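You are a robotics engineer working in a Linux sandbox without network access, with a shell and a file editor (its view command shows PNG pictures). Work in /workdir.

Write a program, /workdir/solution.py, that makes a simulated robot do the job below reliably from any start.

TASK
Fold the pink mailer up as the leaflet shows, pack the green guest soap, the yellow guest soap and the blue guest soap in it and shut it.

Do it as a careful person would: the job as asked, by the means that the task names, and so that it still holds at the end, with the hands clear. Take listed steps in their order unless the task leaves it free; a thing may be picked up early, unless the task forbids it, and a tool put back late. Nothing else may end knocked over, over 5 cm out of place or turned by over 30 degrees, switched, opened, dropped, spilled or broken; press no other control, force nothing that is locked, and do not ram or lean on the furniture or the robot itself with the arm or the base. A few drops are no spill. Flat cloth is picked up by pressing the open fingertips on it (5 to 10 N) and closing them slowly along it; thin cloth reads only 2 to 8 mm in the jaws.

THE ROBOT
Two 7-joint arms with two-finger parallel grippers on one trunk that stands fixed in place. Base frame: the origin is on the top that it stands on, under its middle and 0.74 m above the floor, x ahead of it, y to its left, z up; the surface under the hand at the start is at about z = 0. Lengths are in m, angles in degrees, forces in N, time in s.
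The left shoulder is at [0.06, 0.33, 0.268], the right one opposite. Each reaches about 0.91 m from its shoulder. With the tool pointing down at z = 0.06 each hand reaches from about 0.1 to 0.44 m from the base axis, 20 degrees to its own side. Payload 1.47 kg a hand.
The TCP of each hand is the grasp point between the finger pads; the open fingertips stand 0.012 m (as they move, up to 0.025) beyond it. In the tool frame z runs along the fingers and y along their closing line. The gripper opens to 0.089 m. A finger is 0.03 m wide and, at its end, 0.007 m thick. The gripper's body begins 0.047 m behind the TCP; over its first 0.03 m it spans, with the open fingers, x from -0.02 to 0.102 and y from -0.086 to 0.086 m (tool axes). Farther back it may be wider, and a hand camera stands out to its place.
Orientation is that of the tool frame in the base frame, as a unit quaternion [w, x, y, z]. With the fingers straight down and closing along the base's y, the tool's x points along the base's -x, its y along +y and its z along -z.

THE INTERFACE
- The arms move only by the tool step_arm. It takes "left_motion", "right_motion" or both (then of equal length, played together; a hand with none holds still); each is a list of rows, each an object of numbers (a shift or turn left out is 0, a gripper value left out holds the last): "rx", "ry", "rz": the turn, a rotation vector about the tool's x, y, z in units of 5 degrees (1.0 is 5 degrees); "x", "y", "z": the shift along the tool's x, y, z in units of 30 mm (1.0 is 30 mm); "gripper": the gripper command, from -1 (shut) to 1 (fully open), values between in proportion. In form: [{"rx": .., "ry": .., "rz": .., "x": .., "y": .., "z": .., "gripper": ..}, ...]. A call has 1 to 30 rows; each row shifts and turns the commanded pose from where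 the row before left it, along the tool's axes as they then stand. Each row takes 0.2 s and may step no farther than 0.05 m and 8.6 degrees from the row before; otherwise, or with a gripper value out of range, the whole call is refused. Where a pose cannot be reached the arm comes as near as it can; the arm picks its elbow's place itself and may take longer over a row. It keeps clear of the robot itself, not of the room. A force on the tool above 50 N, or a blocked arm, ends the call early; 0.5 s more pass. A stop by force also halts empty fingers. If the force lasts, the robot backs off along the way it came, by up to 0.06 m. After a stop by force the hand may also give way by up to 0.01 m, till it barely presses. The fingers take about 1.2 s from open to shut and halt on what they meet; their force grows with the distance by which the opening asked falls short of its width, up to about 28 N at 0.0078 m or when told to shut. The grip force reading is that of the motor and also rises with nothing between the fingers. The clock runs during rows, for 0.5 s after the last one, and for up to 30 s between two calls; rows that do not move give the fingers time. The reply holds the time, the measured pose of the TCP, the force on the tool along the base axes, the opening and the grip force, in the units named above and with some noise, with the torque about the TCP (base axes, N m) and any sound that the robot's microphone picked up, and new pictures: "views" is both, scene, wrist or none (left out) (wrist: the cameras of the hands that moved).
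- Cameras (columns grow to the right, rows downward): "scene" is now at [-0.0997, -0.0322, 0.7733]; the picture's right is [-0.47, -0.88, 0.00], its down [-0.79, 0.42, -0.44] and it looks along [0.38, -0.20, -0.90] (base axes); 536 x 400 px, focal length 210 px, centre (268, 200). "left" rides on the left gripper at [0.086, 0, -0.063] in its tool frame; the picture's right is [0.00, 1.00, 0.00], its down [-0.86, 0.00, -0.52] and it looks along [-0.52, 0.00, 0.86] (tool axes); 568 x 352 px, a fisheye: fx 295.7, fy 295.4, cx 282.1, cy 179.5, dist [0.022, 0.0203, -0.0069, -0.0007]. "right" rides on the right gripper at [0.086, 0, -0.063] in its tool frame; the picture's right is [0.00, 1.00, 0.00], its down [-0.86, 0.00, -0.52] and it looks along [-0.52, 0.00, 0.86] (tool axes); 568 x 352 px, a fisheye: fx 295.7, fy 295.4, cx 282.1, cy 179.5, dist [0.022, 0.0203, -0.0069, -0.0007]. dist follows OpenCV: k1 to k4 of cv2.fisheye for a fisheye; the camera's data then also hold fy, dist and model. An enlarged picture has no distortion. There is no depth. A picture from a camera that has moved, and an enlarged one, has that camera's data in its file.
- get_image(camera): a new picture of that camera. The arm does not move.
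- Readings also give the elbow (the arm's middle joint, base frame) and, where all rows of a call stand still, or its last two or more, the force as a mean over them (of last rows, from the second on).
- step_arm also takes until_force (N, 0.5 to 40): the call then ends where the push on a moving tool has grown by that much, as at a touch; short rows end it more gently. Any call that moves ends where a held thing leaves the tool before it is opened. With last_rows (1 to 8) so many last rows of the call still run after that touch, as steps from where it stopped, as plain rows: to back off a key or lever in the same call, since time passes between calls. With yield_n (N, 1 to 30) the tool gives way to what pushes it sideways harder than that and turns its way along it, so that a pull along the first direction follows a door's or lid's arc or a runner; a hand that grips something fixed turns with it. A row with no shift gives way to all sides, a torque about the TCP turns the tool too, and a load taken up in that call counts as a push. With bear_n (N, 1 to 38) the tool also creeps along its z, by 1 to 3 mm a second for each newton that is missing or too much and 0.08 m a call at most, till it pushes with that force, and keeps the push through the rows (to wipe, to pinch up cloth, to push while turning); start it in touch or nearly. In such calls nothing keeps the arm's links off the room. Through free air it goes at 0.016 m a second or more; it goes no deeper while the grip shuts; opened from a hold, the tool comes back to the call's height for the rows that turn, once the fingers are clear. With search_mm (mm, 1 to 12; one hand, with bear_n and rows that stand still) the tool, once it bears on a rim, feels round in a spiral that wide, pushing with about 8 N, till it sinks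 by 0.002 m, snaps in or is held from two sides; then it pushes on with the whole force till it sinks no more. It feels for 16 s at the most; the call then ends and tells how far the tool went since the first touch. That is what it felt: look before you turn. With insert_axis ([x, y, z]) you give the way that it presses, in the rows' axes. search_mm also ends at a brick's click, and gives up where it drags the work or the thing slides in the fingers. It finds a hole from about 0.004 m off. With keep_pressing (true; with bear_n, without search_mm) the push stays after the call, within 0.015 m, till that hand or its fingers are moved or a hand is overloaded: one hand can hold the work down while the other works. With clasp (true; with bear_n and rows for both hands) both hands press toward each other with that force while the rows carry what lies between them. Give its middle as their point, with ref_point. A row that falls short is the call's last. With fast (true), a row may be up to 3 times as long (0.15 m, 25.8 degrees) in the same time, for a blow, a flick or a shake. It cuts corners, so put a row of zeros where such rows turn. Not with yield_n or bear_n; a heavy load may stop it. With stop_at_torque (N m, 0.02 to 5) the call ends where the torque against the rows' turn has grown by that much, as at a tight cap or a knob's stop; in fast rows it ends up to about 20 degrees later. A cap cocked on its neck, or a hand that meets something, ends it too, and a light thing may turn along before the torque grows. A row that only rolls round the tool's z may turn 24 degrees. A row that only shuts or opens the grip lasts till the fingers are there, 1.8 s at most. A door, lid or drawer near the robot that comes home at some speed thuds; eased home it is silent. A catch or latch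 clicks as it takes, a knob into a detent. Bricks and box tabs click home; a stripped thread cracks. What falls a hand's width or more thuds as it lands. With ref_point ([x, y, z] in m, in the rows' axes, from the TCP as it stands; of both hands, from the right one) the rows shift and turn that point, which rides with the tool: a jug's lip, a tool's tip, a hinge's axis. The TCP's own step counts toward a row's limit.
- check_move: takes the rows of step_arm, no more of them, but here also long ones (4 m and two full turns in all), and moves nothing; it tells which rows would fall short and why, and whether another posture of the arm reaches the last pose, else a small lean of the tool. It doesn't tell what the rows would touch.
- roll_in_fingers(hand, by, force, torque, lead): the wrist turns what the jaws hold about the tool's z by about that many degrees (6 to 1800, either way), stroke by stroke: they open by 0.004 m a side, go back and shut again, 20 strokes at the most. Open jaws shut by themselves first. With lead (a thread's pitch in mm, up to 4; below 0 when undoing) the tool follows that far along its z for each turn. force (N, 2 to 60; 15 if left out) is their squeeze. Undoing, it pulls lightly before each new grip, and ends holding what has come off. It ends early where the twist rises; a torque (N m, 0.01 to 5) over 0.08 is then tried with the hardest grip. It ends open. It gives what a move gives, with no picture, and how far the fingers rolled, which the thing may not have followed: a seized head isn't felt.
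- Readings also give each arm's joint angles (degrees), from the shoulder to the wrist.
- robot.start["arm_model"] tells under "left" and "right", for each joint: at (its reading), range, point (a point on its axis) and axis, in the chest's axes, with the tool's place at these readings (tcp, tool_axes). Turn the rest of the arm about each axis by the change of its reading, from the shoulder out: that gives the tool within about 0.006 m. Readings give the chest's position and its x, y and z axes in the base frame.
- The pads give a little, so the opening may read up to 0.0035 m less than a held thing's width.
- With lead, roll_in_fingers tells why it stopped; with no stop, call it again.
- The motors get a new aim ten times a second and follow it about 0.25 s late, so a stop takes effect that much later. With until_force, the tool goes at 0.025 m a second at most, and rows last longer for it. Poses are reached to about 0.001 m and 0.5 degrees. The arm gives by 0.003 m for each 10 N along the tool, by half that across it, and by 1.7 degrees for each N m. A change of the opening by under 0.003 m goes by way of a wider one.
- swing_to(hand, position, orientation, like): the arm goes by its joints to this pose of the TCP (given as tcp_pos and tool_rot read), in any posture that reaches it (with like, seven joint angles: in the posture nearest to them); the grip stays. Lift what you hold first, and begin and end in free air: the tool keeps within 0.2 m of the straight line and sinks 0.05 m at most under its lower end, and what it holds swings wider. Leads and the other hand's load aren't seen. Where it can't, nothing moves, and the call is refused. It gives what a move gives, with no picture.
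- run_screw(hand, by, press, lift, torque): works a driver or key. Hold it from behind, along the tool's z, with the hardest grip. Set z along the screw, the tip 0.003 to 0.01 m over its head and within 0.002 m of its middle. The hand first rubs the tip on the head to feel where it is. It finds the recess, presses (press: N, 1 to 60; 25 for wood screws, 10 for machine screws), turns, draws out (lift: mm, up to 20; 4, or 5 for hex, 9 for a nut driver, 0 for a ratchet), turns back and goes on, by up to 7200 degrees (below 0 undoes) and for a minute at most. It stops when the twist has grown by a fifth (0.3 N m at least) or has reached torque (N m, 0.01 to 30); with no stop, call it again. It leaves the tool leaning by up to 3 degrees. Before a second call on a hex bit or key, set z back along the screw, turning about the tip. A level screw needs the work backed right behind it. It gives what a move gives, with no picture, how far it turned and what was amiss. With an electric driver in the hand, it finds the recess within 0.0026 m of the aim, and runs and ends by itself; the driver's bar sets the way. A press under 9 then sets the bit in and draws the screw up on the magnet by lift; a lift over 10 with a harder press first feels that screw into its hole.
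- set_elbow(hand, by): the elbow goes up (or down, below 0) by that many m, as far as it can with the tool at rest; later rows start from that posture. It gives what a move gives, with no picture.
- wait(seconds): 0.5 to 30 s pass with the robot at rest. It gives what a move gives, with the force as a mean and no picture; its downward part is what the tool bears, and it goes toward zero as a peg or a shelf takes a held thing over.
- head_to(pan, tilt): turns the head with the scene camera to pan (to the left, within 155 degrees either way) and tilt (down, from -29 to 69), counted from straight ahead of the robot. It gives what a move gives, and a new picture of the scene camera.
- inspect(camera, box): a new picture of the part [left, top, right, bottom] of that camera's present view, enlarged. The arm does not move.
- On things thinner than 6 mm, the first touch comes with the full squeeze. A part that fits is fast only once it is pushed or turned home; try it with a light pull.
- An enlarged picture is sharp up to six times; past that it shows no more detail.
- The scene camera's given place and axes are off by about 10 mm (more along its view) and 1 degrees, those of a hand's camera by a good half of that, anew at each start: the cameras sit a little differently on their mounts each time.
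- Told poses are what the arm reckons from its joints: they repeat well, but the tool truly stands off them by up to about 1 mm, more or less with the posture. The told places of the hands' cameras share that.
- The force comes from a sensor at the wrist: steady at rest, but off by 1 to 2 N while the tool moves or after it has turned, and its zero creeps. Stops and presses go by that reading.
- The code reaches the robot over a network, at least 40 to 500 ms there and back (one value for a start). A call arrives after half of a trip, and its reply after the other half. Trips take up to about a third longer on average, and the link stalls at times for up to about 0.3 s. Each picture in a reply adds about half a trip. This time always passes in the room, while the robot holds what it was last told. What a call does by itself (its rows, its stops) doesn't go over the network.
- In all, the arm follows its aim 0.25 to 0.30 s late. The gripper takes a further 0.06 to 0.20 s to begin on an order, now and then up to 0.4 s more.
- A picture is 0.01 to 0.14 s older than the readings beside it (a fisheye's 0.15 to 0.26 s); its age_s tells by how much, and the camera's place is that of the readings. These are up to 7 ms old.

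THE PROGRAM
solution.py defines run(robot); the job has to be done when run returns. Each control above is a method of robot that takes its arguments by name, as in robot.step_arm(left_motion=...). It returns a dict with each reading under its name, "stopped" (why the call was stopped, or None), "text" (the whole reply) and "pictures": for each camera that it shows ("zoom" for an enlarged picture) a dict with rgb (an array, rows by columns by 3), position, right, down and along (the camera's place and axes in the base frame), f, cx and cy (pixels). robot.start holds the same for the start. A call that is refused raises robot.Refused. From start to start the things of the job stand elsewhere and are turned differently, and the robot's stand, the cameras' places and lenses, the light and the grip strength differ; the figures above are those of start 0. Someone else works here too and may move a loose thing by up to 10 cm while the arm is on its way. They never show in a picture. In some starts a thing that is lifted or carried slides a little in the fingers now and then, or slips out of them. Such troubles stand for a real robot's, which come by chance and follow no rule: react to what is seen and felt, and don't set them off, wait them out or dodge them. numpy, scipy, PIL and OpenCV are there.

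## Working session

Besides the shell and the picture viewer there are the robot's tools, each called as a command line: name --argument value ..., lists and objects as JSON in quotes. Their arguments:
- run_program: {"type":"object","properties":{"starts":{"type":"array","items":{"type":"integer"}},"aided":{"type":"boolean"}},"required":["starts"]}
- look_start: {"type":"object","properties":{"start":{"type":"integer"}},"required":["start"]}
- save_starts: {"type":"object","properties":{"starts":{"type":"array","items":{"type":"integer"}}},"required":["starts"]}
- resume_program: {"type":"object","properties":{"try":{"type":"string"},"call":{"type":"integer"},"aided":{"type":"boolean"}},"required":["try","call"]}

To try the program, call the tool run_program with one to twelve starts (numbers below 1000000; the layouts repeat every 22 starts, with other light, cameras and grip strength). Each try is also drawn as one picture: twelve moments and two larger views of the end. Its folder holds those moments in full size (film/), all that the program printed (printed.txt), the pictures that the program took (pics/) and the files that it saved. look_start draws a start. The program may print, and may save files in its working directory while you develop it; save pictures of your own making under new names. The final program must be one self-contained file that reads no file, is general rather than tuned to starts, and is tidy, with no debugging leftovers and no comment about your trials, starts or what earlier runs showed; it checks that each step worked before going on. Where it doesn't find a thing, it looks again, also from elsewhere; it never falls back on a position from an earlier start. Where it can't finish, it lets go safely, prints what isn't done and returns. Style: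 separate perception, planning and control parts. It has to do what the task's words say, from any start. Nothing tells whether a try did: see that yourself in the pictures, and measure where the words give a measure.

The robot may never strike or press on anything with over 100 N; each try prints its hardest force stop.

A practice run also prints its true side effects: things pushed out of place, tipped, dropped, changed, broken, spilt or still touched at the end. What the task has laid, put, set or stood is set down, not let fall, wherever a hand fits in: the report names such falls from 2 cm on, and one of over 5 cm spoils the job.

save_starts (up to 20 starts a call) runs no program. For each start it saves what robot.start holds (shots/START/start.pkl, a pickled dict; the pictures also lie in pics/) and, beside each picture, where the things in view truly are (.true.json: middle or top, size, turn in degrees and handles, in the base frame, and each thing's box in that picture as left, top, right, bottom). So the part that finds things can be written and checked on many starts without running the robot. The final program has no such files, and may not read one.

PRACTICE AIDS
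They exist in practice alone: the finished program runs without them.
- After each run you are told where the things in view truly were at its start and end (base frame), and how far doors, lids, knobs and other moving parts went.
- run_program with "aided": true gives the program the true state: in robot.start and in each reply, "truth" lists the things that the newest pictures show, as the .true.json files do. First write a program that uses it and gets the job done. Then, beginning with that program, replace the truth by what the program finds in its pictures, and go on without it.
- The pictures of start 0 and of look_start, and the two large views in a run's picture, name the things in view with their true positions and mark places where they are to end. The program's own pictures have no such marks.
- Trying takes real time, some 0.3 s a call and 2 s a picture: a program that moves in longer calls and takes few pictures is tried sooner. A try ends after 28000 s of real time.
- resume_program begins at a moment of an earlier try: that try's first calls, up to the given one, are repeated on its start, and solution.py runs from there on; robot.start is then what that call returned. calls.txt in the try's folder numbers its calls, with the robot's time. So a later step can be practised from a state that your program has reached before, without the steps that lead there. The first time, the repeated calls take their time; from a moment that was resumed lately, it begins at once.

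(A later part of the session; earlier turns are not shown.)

```bash
cd /workdir && wc src/*.py && cat src/a_base.py
```

```text
  319  1729 13408 src/a_base.py
  438  2631 22654 src/b_perception.py
  602  4257 32911 src/c_planning.py
  170   986  8571 src/d_control.py
  480  2144 22188 src/e_job.py
 2009 11747 99732 total
"""Fold the pink mailer as its leaflet shows, pack the three guest soaps in it and shut it.

Lengths are in mm, angles in degrees and forces in N. The file has five parts: models, perception,
planning, control and the job itself.

A hand's pose is an array of seven numbers: the point between its fingertips (x, y, z), the bearing of its
camera, the lean of its wrist toward x and toward y, and the gap between its fingers.
"""
import functools
import heapq
import itertools
import math
import re

import cv2
import numpy as np
from scipy import ndimage
from scipy.spatial.transform import Rotation

# ======================================================================================================
# Models: geometry, the robot and the things
# ======================================================================================================

LEFT, RIGHT = -1, 1
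NAME = {LEFT: "left", RIGHT: "right"}
WIDE = 88.8                                 # gap of the open fingers
PAD = 6.4                                   # thickness of a fingertip
BLADE = 15.0                                # half the width of a fingertip
TO_END, TO_MIDDLE, TO_FRONT = 0, 180, 270   # which way a hand's camera points over the mailer
BASE = {LEFT: np.array([60, 330]), RIGHT: np.array([60, -330])}
POSTS = np.array([(0, 0), *BASE.values()])  # the mast and the bases of the arms
SOAPS, SOAP_SIZE = ("green", "yellow", "blue"), np.array([70.0, 45.0, 20.0])


class Trouble(Exception):
    """An action did not go as planned."""


class Blocked(Trouble):
    """An arm could not follow its path."""


def sin(angle):
    return math.sin(math.radians(angle))


def cos(angle):
    return math.cos(math.radians(angle))


def wrap(angle):
    return (angle + 180) % 360 - 180


def bearing(vector):
    return math.degrees(math.atan2(vector[1], vector[0]))


def spin(angle):
    return np.array([[cos(angle), -sin(angle)], [sin(angle), cos(angle)]])


def turn(rotation_vector):
    return Rotation.from_rotvec(np.radians(rotation_vector)).as_matrix()


def shifted(pose, xy=(0, 0), z=0):
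    return pose + np.array([xy[0], xy[1], z, 0, 0, 0, 0])


def at_height(pose, z):
    return shifted(pose, z=z - pose[2])


def with_gap(pose, gap):
    return np.append(pose[:6], gap)


def finger_reach(gap):
    """How far the fingertips stand beyond the TCP."""
    return float(np.interp(gap, [0, 20, 40, 60, 75, WIDE], [24.5, 25.3, 24.3, 21.2, 17.4, 12.3]))


def tool_axes(pose):
    c, s = cos(pose[3]), sin(pose[3])
    return turn([-pose[5], pose[4], 0]) @ np.array([[c, s, 0], [s, -c, 0], [0, 0, -1]])


def tcp_of(pose):
    axes = tool_axes(pose)
    return pose[:3] - axes[:, 2] * finger_reach(pose[6]), axes


def drawn_back(pose, distance):
    return pose - np.append(tool_axes(pose)[:, 2] * distance, np.zeros(4))


def pose_change(a, b):
    change = b - a
    change[3] = wrap(change[3])
    return change


def steps_needed(a, b, pace, turn_pace=7):
    change = pose_change(a, b)
    return max(1, math.ceil(np.linalg.norm(change[:3]) / pace), math.ceil(np.linalg.norm(change[3:6]) / turn_pace))


def between(a, b, steps):
    """Even steps from pose a to pose b; the fingers go to their new gap at once."""
    return [with_gap(b - pose_change(a, b) * (1 - k / steps), b[6]) for k in range(1, steps + 1)]


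def sampled(path, pace, turn_pace):
    legs = [between(a, b, steps_needed(a, b, pace, turn_pace)) for a, b in zip(path, path[1:])]
    return sum(legs, [path[0]])


def block_points(*limits):
    """A grid of points through a block, given the low and high end along each axis."""
    lines = [np.linspace(low, high, 2 + int((high - low) / 22)) for low, high in limits]
    return np.stack(np.meshgrid(*lines), -1).reshape(-1, len(limits))


HAND_SHAPES = {}


def hand_points(pose):
    """Points that fill the hand: fingers, knuckles, body, plug and camera."""
    gap = round(pose[6])
    if gap not in HAND_SHAPES:
        half, body = gap / 2, 47.5 + finger_reach(gap)
        points = np.vstack([
            block_points((-BLADE, BLADE), (half, half + PAD), (0, 41)),
            block_points((-8, 8), (half + PAD, half + 13.4), (10, 41)),
            block_points((-14, 14), (half, half + 26), (50, 60)),
            block_points((-7, 7), (40, 50 + 0.39 * gap), (58 + 0.15 * gap, 72 + 0.15 * gap)),
            block_points((-23, 23), (0, 48), (body, body + 30)),
            block_points((-30, 30), (0, 46), (body + 30, body + 75)),
            block_points((-32, 32), (0, 32), (body + 75, body + 220)),
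            block_points((-53, -30), (0, 13), (body + 29, body + 75)),
            block_points((30, 80), (0, 10), (body + 45, body + 70)),
            block_points((72, 103), (0, 12), (body + 13, body + 50))])
        HAND_SHAPES[gap] = np.vstack([points * [1, 1, -1], points * [1, -1, -1]])
    return pose[:3] + HAND_SHAPES[gap] @ tool_axes(pose).T


class Frame:
    """A place and a turn on the table."""

    def __init__(self, x, y, yaw):
        self.xy, self.yaw = np.array([x, y], float), float(yaw)

    def way(self, X, Y):
        return spin(self.yaw) @ [X, Y]

    def point(self, X, Y, z=0):
        return np.append(self.xy + self.way(X, Y), z)

    def placed(self, points):
        return np.concatenate([points[..., :2] @ spin(self.yaw).T + self.xy, points[..., 2:]], -1)

    def local(self, points):
        return np.concatenate([(points[..., :2] - self.xy) @ spin(self.yaw), points[..., 2:]], -1)

    def toward(self, other, part):
        return Frame(*(self.xy + (other.xy - self.xy) * part), self.yaw + wrap(other.yaw - self.yaw) * part)

    def off(self, other, radius=150):
        """How far a point at that radius may lie from where the other frame would put it."""
        return np.linalg.norm(self.xy - other.xy) + radius * abs(math.radians(wrap(self.yaw - other.yaw)))

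    def pose(self, side, X, Y, z, camera, out=0, back=0, gap=0, at=(0, 0, 0)):
        """A pose as for the right hand, mirrored for the left one; `at` is the point of the fingers that is meant."""
        pose = np.array([*self.point(side * X, Y, z), self.yaw + 90 + side * (camera - 90),
                         *self.way(side * out, back), gap])
        if any(at):
            pose[:3] -= tool_axes(pose) @ [at[0], side * at[1], at[2]]
        return pose


def mailer_panels():
    """The flat blank: each panel's parent, a point of its crease, the way to its free edge, and its outline.

    X runs along the box toward the right arm, and Y from the middle of the bottom toward the lid.
    """
    def across(half):
        return half + [(-x, y) for x, y in half[::-1]]

    def along(half):
        return half + [(x, -y) for x, y in half[::-1]]

    panels = {
        "bottom": (None, (0, 0), (0, 1), across([(103.2, -51.5), (103.2, 51.5)])),
        "front": ("bottom", (0, -51.5), (0, -1),
                  across([(100, -51.5), (100, -104.5), (11, -104.5), (8, -97), (3, -94)])),
        "back": ("bottom", (0, 51.5), (0, 1), across([(100, 51.5), (100, 104.5)])),
        "lid": ("back", (0, 104.5), (0, 1), across([(92, 104.5), (92, 204.3)])),
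        "tuck": ("lid", (0, 204.3), (0, 1), across([(87.5, 204.3), (86.7, 232), (84.5, 240), (78.5, 247), (69, 250)])),
    }
    ear = [(100, 54.7), (143.5, 54.7), (147, 58), (147, 87.8), (123, 100.7), (100, 102.7)]
    wing = [(92, 107), (103, 110), (114, 118), (126, 131), (135.7, 148), (135.7, 182), (92, 197)]
    for side in NAME:
        for name, parent, outline in (
                ("front ear", "front", [(x, -y) for x, y in ear]),
                ("back ear", "back", ear),
                ("wing", "lid", wing),
                ("outer", "bottom", along([(103.2, 53), (156.2, 53)])),
                ("top", ("outer", side), along([(156.2, 48.7), (163.2, 48.5)])),
                ("inner", ("top", side), along([(163.2, 48.5), (214.2, 47), (214.2, 10), (217, 8.5)]))):
            panels[name, side] = (parent, (side * outline[0][0], 0), (side, 0), [(side * x, y) for x, y in outline])
    return {name: (parent, crease, out, np.array(outline, float))
            for name, (parent, crease, out, outline) in panels.items()}


PANELS = mailer_panels()
HALF_CARD = 1.5


def outline_distance(points, outline):
    """How far flat points lie outside an outline; below zero inside it."""
    sides = np.roll(outline, -1, 0) - outline
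    to = points[:, None, :2] - outline
    along = np.clip((to * sides).sum(2) / (sides * sides).sum(1), 0, 1)
    distance = np.linalg.norm(to - along[..., None] * sides, axis=2).min(1)
    cross = sides[:, 0] * to[..., 1] - sides[:, 1] * to[..., 0]
    crossings = ((to[..., 1] < 0) != (to[..., 1] < sides[:, 1])) & (cross * sides[:, 1] > 0)
    return np.where(crossings.sum(1) % 2, -distance, distance)


class Mailer(Frame):
    """Where the mailer lies and how far each of its creases is folded."""

    def __init__(self, x, y, yaw, folds=()):
        super().__init__(x, y, yaw)
        self.folds = {**dict.fromkeys(PANELS, 0.0), **dict(folds)}

    def moved(self, place):
        return Mailer(*place.xy, place.yaw, self.folds)

    def folded(self, folds):
        return Mailer(*self.xy, self.yaw, {**self.folds, **dict(folds)})

    def panel_frames(self):
        """For each panel, the turn and shift that take a point (X, Y, 0) of the flat blank to the base frame."""
        frames = {None: (turn([0, 0, self.yaw]), self.point(0, 0, HALF_CARD))}
        folds = turn([np.array([out[1], -out[0], 0]) * self.folds[name] for name, (_, _, out, _) in PANELS.items()])
        for fold, (name, (parent, crease, _, _)) in zip(folds, PANELS.items()):
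            axes, origin = frames[parent]
            crease = np.append(crease, 0)
            frames[name] = axes @ fold, origin + axes @ (crease - fold @ crease)
        del frames[None]
        return frames

    def distance(self, points):
        """How near the points come to the card."""
        gaps = []
        for name, (axes, origin) in self.panel_frames().items():
            flat = (points - origin) @ axes
            beside = np.maximum(outline_distance(flat, PANELS[name][3]), 0)
            gaps.append(np.hypot(beside, np.maximum(abs(flat[:, 2]) - HALF_CARD, 0)))
        return np.min(gaps, 0)


def soap_distance(soap, points):
    beyond = abs(soap.local(points) - [0, 0, SOAP_SIZE[2] / 2]) - SOAP_SIZE / 2
    return np.linalg.norm(np.maximum(beyond, 0), axis=-1)


class Arm:
    """The kinematics of one arm, worked out for several postures at once: one row of joint angles each."""

    def __init__(self, model, chest):
        self.at, self.limits = np.array(model["at"]), np.array(model["range"])
        self.points = (np.array([*model["point"], model["tcp"]]) + chest) * 1000
        self.axes = np.array(model["axis"]) / np.linalg.norm(model["axis"], axis=1)[:, None]
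        self.tool = np.array(model["tool_axes"]).T

    def forward(self, joints):
        """A point on each joint's axis and then the TCP, the direction of each axis, and the tool's axes."""
        steps = turn((self.axes * (joints - self.at)[..., None]).reshape(-1, 3)).reshape(-1, 7, 3, 3)
        turns = np.stack(list(itertools.accumulate(steps.swapaxes(0, 1), np.matmul)), 1)
        links, axes = (np.einsum("nkij,kj->nki", turns, rest) for rest in (np.diff(self.points, axis=0), self.axes))
        return np.cumsum(np.insert(links, 0, self.points[0], 1), 1), axes, turns[:, -1] @ self.tool

    def follow(self, joints, pose, swivels=None):
        """The postures that reach a pose with the least motion, and which of them do reach it.

        `swivels` are wishes for the third joint, which sets how far the elbow leans.
        """
        goal, wanted = tcp_of(pose)
        for _ in range(8 if swivels is None else 30):
            points, axes, tool = self.forward(joints)
            miss = np.hstack([(goal - points[:, -1]) / 300, Rotation.from_matrix(wanted @ tool.swapaxes(1, 2)).as_rotvec()])
            effect = np.dstack([np.cross(axes, points[:, -1:] - points[:, :-1]) / 300, axes])
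            jacobian = effect.swapaxes(1, 2)
            inverse = effect @ np.linalg.inv(jacobian @ effect + 1e-4 * np.eye(6))
            step = np.degrees(inverse @ miss[..., None])[..., 0]
            if swivels is not None:
                step += (np.eye(7) - inverse @ jacobian)[:, 2] * (swivels - joints[:, 2])[:, None]
            size = np.abs(step).max(1)
            joints = joints + step * 15 / np.maximum(size, 15)[:, None]
            if size.max() < 1:
                break
        return joints, size < 1

    def postures(self, pose, swivels):
        sense, heading = self.axes[0, 2], bearing(pose[:2] + 4 * pose[4:6] - self.points[0, :2])
        guess = [sense * heading, -25, 0, 145, 0, 50, sense * wrap(heading - pose[3])]
        joints, reached = self.follow(np.tile(guess, (len(swivels), 1)), pose, swivels)
        joints[:, 6] = wrap(joints[:, 6])
        return joints, reached

    def play(self, joints):
        """How many degrees a posture is from the joints' ends, from folding onto itself and from a dead point."""
        ends = np.minimum(joints - self.limits[:, 0], self.limits[:, 1] - joints).min(1)
        _, shoulder, swivel, elbow, roll, *_ = joints.T
        folding = self.limits[3, 1] - elbow - 0.25 * np.maximum(swivel - 15, 0) - 0.06 * np.maximum(roll, 0)
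        return np.min([ends - 1, folding - 1, np.hypot(shoulder, abs(swivel) - 90) - 15], 0)
```

```bash
cd /workdir && cat src/e_job.py
```

```text
# ======================================================================================================
# The job: the steps in their order, each one checked by a look
# ======================================================================================================

class Unfinished(Exception):
    """A step failed every time it was tried."""


def succeeds(action, *arguments):
    try:
        action(*arguments)
    except Trouble as trouble:
        print(f"{action.__name__.replace('_', ' ')}: {trouble}")
        return False
    return True


class Job:
    def __init__(self, robot):
        self.hands = Hands(robot)
        self.eyes = Eyes(self.hands.call)
        self.planner = Planner(robot.start)
        self.expected, self.at_work = None, []
        self.latched, self.set_down, self.pressed = set(), set(), False

    @property
    def scene(self):
        return self.eyes.scene

    @property
    def mailer(self):
        return self.scene.mailer

    @property
    def folds(self):
        return self.scene.mailer.folds

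    def run(self):
        self.step("finding the mailer", lambda: self.scene, self.survey)
        lead = self.planner.lead
        self.fold_long_walls(lead)
        for side in (-lead, lead):
            self.fold_side(side)
        self.pack()
        self.shut(lead)

    # ------------------------------------------------------------------ the order of work

    def fold_long_walls(self, side):
        self.step("raising the lid", lambda: lid_slope(self.folds) > 33, self.raise_lid, -side, at="flat", tries=4)
        self.step("standing the lid", lambda: lid_slope(self.folds) > 68, self.stand_lid, side, at="lid")
        self.step("lifting the front wall", lambda: self.folds["front"] > 16, self.lift_front, side, at="front", tries=6)
        self.step("folding the front wall", lambda: self.folds["front"] > 82, self.fold_front, side, at="front")
        self.step("folding the back wall", lambda: self.folds["back"] > 82, self.fold_back, side, at=-side)

    def fold_side(self, side):
        name = NAME[side]
        self.step(f"folding the {name} ears", lambda: min(self.folds["front ear", side], self.folds["back ear", side]) > 65,
                  self.fold_ears, side, at=side)
        self.step(f"lifting the {name} side", lambda: side_chord(self.folds, side) > 36, self.lift_side, side,
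                  at=side, first=self.set_lid_upright, tries=5)
        self.step(f"locking the {name} side", lambda: side in self.latched, self.lock_side, side,
                  at=side, first=self.set_lid_upright, tries=4)

    def pack(self):
        for _ in range(4 * len(SOAPS)):
            sides = {self.planner.nearer_side(soap) for colour, soap in self.scene.soaps.items() if colour in self.unpacked()}
            if sides:
                side = min(sides, key=lambda side: self.mailer.off(self.planner.stations[side]))
                self.prepare(side)
                self.attempt(self.pack_next, side)
            elif self.unpacked():
                self.attempt(self.seek_soaps)
        if self.unpacked():
            raise Unfinished("packing the soaps: " + ", ".join(self.unpacked()))

    def shut(self, side):
        for wing in (side, -side):
            self.step(f"folding the {NAME[wing]} wing", lambda: self.folds["wing", wing] > 86, self.fold_wing, wing, at=wing)
        self.step("bending the tuck", lambda: self.folds["tuck"] > 17, self.bend_tuck, side, at="shut")
        self.step("folding the tuck", lambda: self.folds["tuck"] > 40, self.fold_tuck, side)
        self.step("folding the lid", lambda: lid_slope(self.folds) > 115, self.fold_lid, side)
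        self.step("tucking in", lambda: lid_slope(self.folds) > 155, self.tuck_in, side, tries=4)
        self.step("shutting the lid", lambda: self.pressed and lid_slope(self.folds) > 177, self.press_lid, side)

    def step(self, name, done, action, *arguments, at=None, first=None, tries=3):
        """Repeats an action, with the mailer at its station, until a look shows that it has worked."""
        for _ in range(tries):
            if not done() and at:
                self.prepare(at)
            if not done() and first:
                first(*arguments)
            if not done():
                self.attempt(action, *arguments)
        if not done():
            raise Unfinished(name)

    def prepare(self, name):
        """Clears the soaps out of the way and brings the mailer to a station."""
        station = self.planner.stations[name]
        for _ in range(24 if name == "flat" else 7):
            stray = [colour for colour, soap in self.scene.soaps.items()
                     if len(self.latched) < 2 and self.planner.in_the_way(soap)]
            if stray:
                self.attempt(self.park_one, stray)
            elif self.mailer.off(station) < (7 if name == "flat" else 14):
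                return
            else:
                self.attempt(self.carry if lid_slope(self.folds) > 62 else self.clasp, station)
        raise Unfinished("bringing the mailer to where it can be folded")

    def attempt(self, action, *arguments):
        """Carries an action out as far as it goes, clears the view and looks at what came of it."""
        self.expected = None
        succeeds(action, *arguments)
        for outlook in (LOOKOUT, *OUTLOOKS[::-1]):
            if succeeds(self.withdraw, outlook) and (not self.scene or self.eyes.look(self.expected or self.mailer)):
                return
        raise Unfinished("finding the mailer again")

    def expect(self, folds=(), place=None):
        """Tells the next look what the action under way should come to."""
        self.expected = self.mailer.moved(place or self.mailer).folded(folds)

    # ------------------------------------------------------------------ getting about

    def hover(self, side, path):
        """Brings a hand to above the start of a path, in a posture that suits all of it."""
        leeway, joints = self.planner.rehearse(side, path)
        if leeway < -10:
            raise Trouble("the arm has no room for that")
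        gate, *way_in = self.planner.way_in(side, path[0])
        self.hands.swing(side, gate, joints)
        self.at_work.append(side)
        self.hands.move({side: way_in})

    def reach(self, side, path):
        if side not in self.at_work:
            self.hover(side, path)
        self.hands.go({side: at_height(path[0], max(10, path[0][2]))})

    def land(self, side, path):
        """Comes down on the mailer at the start of a path, after a last glance from just above it."""
        self.reach(side, [shifted(path[0], z=45)] + path)
        self.eyes.confirm(NAME[-side])
        self.hands.move({side: path[0]}, 12)
        self.hands.settle(side)

    def withdraw(self, outlook):
        """Lifts the hands off, takes them out in the reverse order of their coming, and swings them to an outlook."""
        hands = self.hands
        hands.rise(hands.busy)
        while self.at_work:
            hands.rise(self.at_work[-1])
            side = self.at_work.pop()
            hands.move({side: self.planner.way_in(side, hands.aim[side])[::-1]})
        for side in NAME:
            self.swing_to(side, outlook)

    def swing_to(self, side, outlook):
        pose = AHEAD.pose(side, *outlook)
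        if not np.array_equal(pose, self.hands.aim[side]):
            self.hands.swing(side, pose, self.planner.best_posture(side, [pose])[1])

    def survey(self):
        self.eyes.turn_head()
        for side in NAME:
            self.hands.rise(side, LOOKOUT[2])
        views = []
        for outlook in OUTLOOKS:
            self.withdraw(outlook)
            views += self.eyes.all_views()
        self.eyes.survey(views)
        self.planner.lay_out(self.scene)

    # ------------------------------------------------------------------ moving the mailer

    def clasp(self, station):
        """Takes the blank between one finger of each hand and slides it toward a station.

        Fingertips have to bear on the table to meet the thin edge. One that would dig in waits for the card to come
        to it, and on a way where one would, both lift the blank a little.
        """
        hands, (stages, fingers) = self.hands, self.planner.next_slide(station)
        starts, ends = ({side: finger(stages[k], 6) for side, finger in fingers.items()} for k in (0, -1))
        for side in sorted(NAME, key=lambda side: starts[side][0] + side * starts[side][1]):
            self.hover(side, finger_path(fingers[side], stages))
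        hands.go({side: [drawn_back(pose, 150), drawn_back(pose, 50)] for side, pose in starts.items()})
        self.eyes.confirm(NAME[LEFT])
        hands.go({side: shifted(pose, z=10) for side, pose in starts.items()})
        heights = {side: pose[2] for side, pose in starts.items()}
        if max(heights.values()) < 9:
            heights = {side: max(z, heights[side] - 0.6) for side, z in hands.touch(starts).items()}

        def follow(mailers, clear, lift, pace, aside=0):
            hands.move({side: [at_height(finger(mailer, clear + side * aside), heights[side] + lift) for mailer in mailers]
                        for side, finger in fingers.items()}, pace)

        risk, waiting = max((dig_risk(side, [starts[side], finger(stages[0], 0)]), side) for side, finger in fingers.items())
        digs = any(dig_risk(side, [finger(stage, 0) for stage in stages]) > 0 for side, finger in fingers.items())
        lift = CLASP_LIFT if digs else -1.2
        self.expect(place=stages[-1])
        follow(stages[:1], 6, -1.2, 3)
        follow(stages[:1], -1.7, -1.2, 3, 7.7 * waiting * (risk > 0))
        follow(stages[:1], -1.7, lift, 1, 7.7 * waiting * (risk > 0))
        follow(stages[1:], -1.7, lift, 8)
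        follow(stages[-1:], 6, 3, 3)
        hands.move({side: drawn_back(pose, 150) for side, pose in ends.items()})

    def carry(self, station):
        """Slides the mailer by a finished side wall, or by the standing tuck while there is none."""
        hands, stages = self.hands, slide(self.mailer, self.mailer, station)

        def grips(side, mailers, gap, above=0):
            return [side_grip(mailer, side, 99.7, 30 + above, gap) if self.latched else tuck_grip(mailer, side, 0, gap, above)
                    for mailer in mailers]

        side = max(self.latched or NAME, key=lambda side: self.planner.rehearse(side, grips(side, stages, 36))[0])
        self.land(side, grips(side, stages[:1], 36, 30) + grips(side, stages, 36))
        hands.move({side: grips(side, stages[:1], 36)}, 12)
        hands.pinch(side, 14)
        self.expect(place=station)
        hands.move({side: grips(side, stages, 0, 1.5) + grips(side, stages[-1:], 0)}, 6)
        hands.grip(side, 30)
        hands.move({side: grips(side, stages[-1:], 30, 45)})

    # ------------------------------------------------------------------ folding

    def hold_down(self, side, path, hold, force, brace=(0, 0)):
        """The other hand presses the card to the table; this one goes to the start of its path."""
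        self.land(-side, [hold])
        self.hands.press(-side, force, brace)
        self.reach(side, path)

    def hold_for_side(self, side, path):
        """Holds the box by its far side wall once that stands, and by its bottom until then."""
        if -side in self.latched:
            self.land(-side, [side_grip(self.mailer, -side, 99.7, 18, 30)])
            self.hands.pinch(-side, 14)
            self.reach(side, path)
        else:
            self.hold_down(side, path, side_grip(self.mailer, -side, 76, 12, WIDE), 20)

    def raise_lid(self, side):
        mailer = self.mailer
        path = [lid_finger(mailer, side, 0, 202.5, 0)] + raise_lid(mailer, side)
        self.hold_down(side, path, mailer.pose(-side, 75, -35, 12, 20, gap=WIDE), 19)
        self.expect({"back": 36, "lid": 8})
        if lid_chord(self.folds) < 4:
            self.hands.bear(side, mailer.way(0, -1), 5.5)
            self.hands.move({side: loosen_lid(mailer, side, self.hands.aim[side])})
        self.hands.move({side: path[1:]})

    def push_lid(self, side, path, seconds):
        self.hold_down(side, path, self.mailer.pose(-side, 200, 10, 12, TO_FRONT), 25)
        self.hands.move({side: path}, 10)
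        self.hands.wait(seconds)
        self.hands.move({side: [pose for pose in path[::-1] if self.mailer.local(pose[:3])[1] < 130]})

    def stand_lid(self, side):
        self.expect({"back": 69, "lid": 9})
        self.push_lid(side, stand_lid(self.mailer, side, 134), 3)

    def fold_back(self, side):
        self.expect({"back": 87, **{("back ear", end): -12 for end in NAME}})
        self.push_lid(side, overfold_back(self.mailer, side), 30)

    def lift_front(self, side):
        edge = front_edge(self.mailer, side)
        path = [edge.pose(0, -5)] + edge.pry(4, 3.5, 55)
        self.hover(side, path)                  # the holding arm will bar the way there
        self.hold_down(side, path, self.mailer.pose(-side, -74, 12, 12, 20), 32)
        self.expect({"front": 24})
        push = self.hands.bear(side, -edge.out[:2], 9)
        self.hands.move({side: edge.pry(push, 3.5, 55) + edge.follow((45, 35, 25), (0, -3, -8))})

    def fold_front(self, side):
        mailer = self.mailer
        path = fold_front(mailer, side, 149)
        self.hold_down(side, path, mailer.pose(-side, 45, 16, 12, TO_FRONT, back=-6, gap=WIDE), 30, mailer.way(0, -5))
        self.expect({"front": 87, **{("front ear", end): -12 for end in NAME}})
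        self.hands.move({side: path})
        self.hands.wait(30)
        self.hands.move({side: leave_front(mailer, side, 149)})

    def fold_ears(self, side):
        strokes = fold_back_ear(self.mailer, side), fold_front_ear(self.mailer, side)
        self.hold_for_side(side, [pose for stroke in strokes for path in stroke for pose in path])
        self.expect({("back ear", side): 95, ("front ear", side): 95})
        for way_in, way_out in strokes:
            self.hands.move({side: way_in})
            self.hands.wait(5)
            self.hands.move({side: way_out})

    def lift_side(self, side):
        edge, rest = side_edge(self.mailer, side), side_chord(self.folds, side)
        start = [edge.pose(0, -5)] if rest < 7 else edge.follow([rest], -12) + edge.follow(sweep(rest, 60, 4), 2.5)
        upright = edge.follow([*sweep(65, 95, 5), *sweep(85, 45, 10)], 1) + [edge.pose(44, -15, -1, 8, 0)]
        self.hold_for_side(side, start + edge.pry(3, 0, 60) + upright)
        self.expect({("outer", side): 46})
        if rest < 7:
            start = edge.pry(self.hands.bear(side, -edge.out[:2], 6), 0, 60)
        self.hands.move({side: start + upright})

    def set_lid_upright(self, side):
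        """The ears lie low only if the back wall stands upright, but the wing of a lid beyond that bars the side flap."""
        beyond = 0
        for _ in range(3):
            miss = UPRIGHT - lid_chord(self.folds)
            if abs(miss) > 1.3:
                beyond = beyond + miss if beyond * miss > 0 else math.copysign(2, miss)
                self.attempt(self.trim_lid, side, UPRIGHT + np.clip(beyond, -6, 9))

    def trim_lid(self, side, slope):
        path = trim_lid(self.mailer, side, slope)
        self.hold_for_side(side, path)
        self.expect({"back": self.folds["back"] + UPRIGHT - lid_chord(self.folds)})
        self.hands.move({side: path})

    def lock_side(self, side):
        """Nudges the front wall upright, rolls the side over the ears and clicks its tab home."""
        mailer, hands = self.mailer, self.hands
        front = fold_front(mailer, side, 91) + leave_front(mailer, side, 91)
        if side_curl(self.folds, side) > 45:
            roll = roll_curled_side(mailer, side) + hook_side(mailer, side)[-1:]
        else:
            roll = roll_side(mailer, side) + hook_side(mailer, side)
        path = front + [at_height(front[-1], 130), at_height(roll[0], 130)] + roll
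        self.hold_for_side(side, path + pinch_side(mailer, side))
        self.expect({("outer", side): 90, ("top", side): 90, ("inner", side): 90,
                     ("front ear", side): 90, ("back ear", side): 90})
        hands.heard = ""
        hands.move({side: path})
        hands.move({side: pinch_side(mailer, side)}, 2.5)
        hands.wait(1)
        if not 5 < hands.gap(side) < 14:
            raise Trouble("the side did not roll down")
        hands.move({side: [side_grip(mailer, side, 100, z, 3) for z in (-2, 3.5)]}, 1)
        hands.grip(side, 25)
        hands.move({side: side_grip(mailer, side, 99.7, 70, 25)})
        hands.grip(side, 0)
        hands.move({side: [side_grip(mailer, side, 98, z, 0) for z in (62, 51.5, 62)]}, 1.5)
        if "click" in hands.heard:
            self.latched.add(side)

    # ------------------------------------------------------------------ the soaps

    def unpacked(self):
        return [colour for colour in SOAPS
                if colour not in self.set_down or not is_packed(self.mailer, self.scene.soaps[colour])]

    def park_one(self, colours):
        for colour in colours:
            plan = self.planner.parking(colour)
            if plan:
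                return self.move_soap(colour, *plan)
        raise Trouble("no soap can be set aside")

    def pack_next(self, side):
        near = [colour for colour, soap in self.scene.soaps.items()
                if colour in self.unpacked() and self.planner.nearer_side(soap) == side]
        for colour in near:
            plan = self.planner.packing(colour)
            if plan:
                self.set_down.discard(colour)
                self.move_soap(colour, *plan)
                self.set_down.add(colour)
                return
        self.park_one(near)

    def seek_soaps(self):
        for outlook in OUTLOOKS:
            self.withdraw(outlook)
            self.eyes.find_soaps(self.eyes.all_views())

    def move_soap(self, colour, grasp, path):
        try:
            self.carry_soap(grasp, [self.grasp_soap(colour, grasp, path), *path[1:]])
        except Blocked:
            self.planner.failures.append((colour, grasp.kind))
            raise

    def grasp_soap(self, colour, grasp, path):
        hands, side = self.hands, grasp.side
        if side * path[0][1] > 0:
            self.swing_to(-side, STANDBY)
        self.reach(side, [shifted(with_gap(path[0], grasp.open), z=60)] + path)
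        soap = self.eyes.confirm_soap(NAME[side], colour)
        hands.move({side: [grasp.pose(soap, lift, grasp.open) for lift in (30, 0)]}, 12)
        hands.grip(side, grasp.tight)
        hands.wait(1)
        return grasp.pose(soap, 0, grasp.tight)

    def carry_soap(self, grasp, path):
        """Sets the soap down at the end of the path, or back at its start if the way turns out to be barred."""
        hands, side = self.hands, grasp.side
        try:
            hands.set_down(side, path, grasp.width)
        except Trouble:
            if hands.holds(side, grasp.width):
                reached = np.argmin([np.linalg.norm(pose[:3] - hands.aim[side][:3]) for pose in path[1:]])
                hands.set_down(side, path[reached + 1::-1], grasp.width)
            raise
        finally:
            hands.grip(side, grasp.width + 5)
            hands.wait(1)
        hands.move({side: with_gap(path[-2], grasp.width + 5)}, 10)

    # ------------------------------------------------------------------ shutting

    def fold_wing(self, side):
        way_in, way_out = fold_wing(self.mailer, side)
        self.land(-side, [tuck_grip(self.mailer, -side, 58, 40)])
        self.hands.pinch(-side, 6)
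        self.reach(side, way_in + way_out)
        self.expect({("wing", side): 96})
        self.hands.move({side: way_in})
        self.hands.wait(5)
        self.hands.move({side: way_out})

    def hold_by_rim(self, side, path):
        """The other hand leans on the outer edge of its side wall, clear of the closing lid."""
        hold = self.mailer.pose(-side, 104.7, -3, 56, TO_END, 20, at=(-7, 0, 0))
        self.land(-side, [shifted(hold, z=10)])
        self.hands.move({-side: [shifted(hold, z=2), shifted(hold, self.mailer.way(-2 * side, -1.5), -13.5)]}, 1)
        self.reach(side, path)

    def bend_tuck(self, side):
        def grip(tuck, gap=0, above=0):
            return tuck_grip(self.mailer, side, -15, gap, above, 14, tuck=tuck)

        rest = self.folds["tuck"]
        path = [grip(tuck) for tuck in (*sweep(rest, 55, 5), *sweep(50, 30, 5))]
        self.hold_by_rim(side, [grip(rest, 40, 45)] + path)
        self.hands.move({side: grip(rest, 40)}, 12)
        self.hands.pinch(side, 6)
        self.expect({"tuck": 26})
        self.hands.move({side: path})
        self.hands.grip(side, 30)
        self.hands.move({side: grip(30, 30, 60)})

    def fold_tuck(self, side):
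        path = fold_tuck(self.mailer, side)
        self.hold_by_rim(side, path)
        self.expect({"tuck": 50})
        self.hands.move({side: path})

    def fold_lid(self, side):
        path = lower_lid(self.mailer, side, 160)
        self.hold_by_rim(side, path)
        self.expect({"back": 91, "lid": 33})
        self.hands.move({side: path + path[:6:-2]})

    def tuck_in(self, side):
        path = tuck_in(self.mailer, side)
        self.hold_by_rim(side, path)
        self.expect({"back": 91, "lid": 87, "tuck": 91})
        self.hands.move({side: path})

    def press_lid(self, side):
        """Presses the lid home, and sets the front wall upright, which the tuck has pushed out."""
        lid, front = lower_lid(self.mailer, side, 182), fold_front(self.mailer, side, 90, -25)
        path = lid + [at_height(lid[-1], 70), at_height(front[0], 70)] + front + front[:1]
        self.hold_by_rim(side, path)
        self.expect({"lid": 180 - self.folds["back"], "tuck": 90})
        self.hands.move({side: path})
        self.pressed = True


def run(robot):
    job = Job(robot)
    try:
        job.run()
        print("The mailer is folded, packed and shut.")
    except Unfinished as reason:
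        print(f"Not done, nor anything after it: {reason}.")
        for side in (job.hands.busy, -job.hands.busy):
            succeeds(job.hands.rise, side)
```

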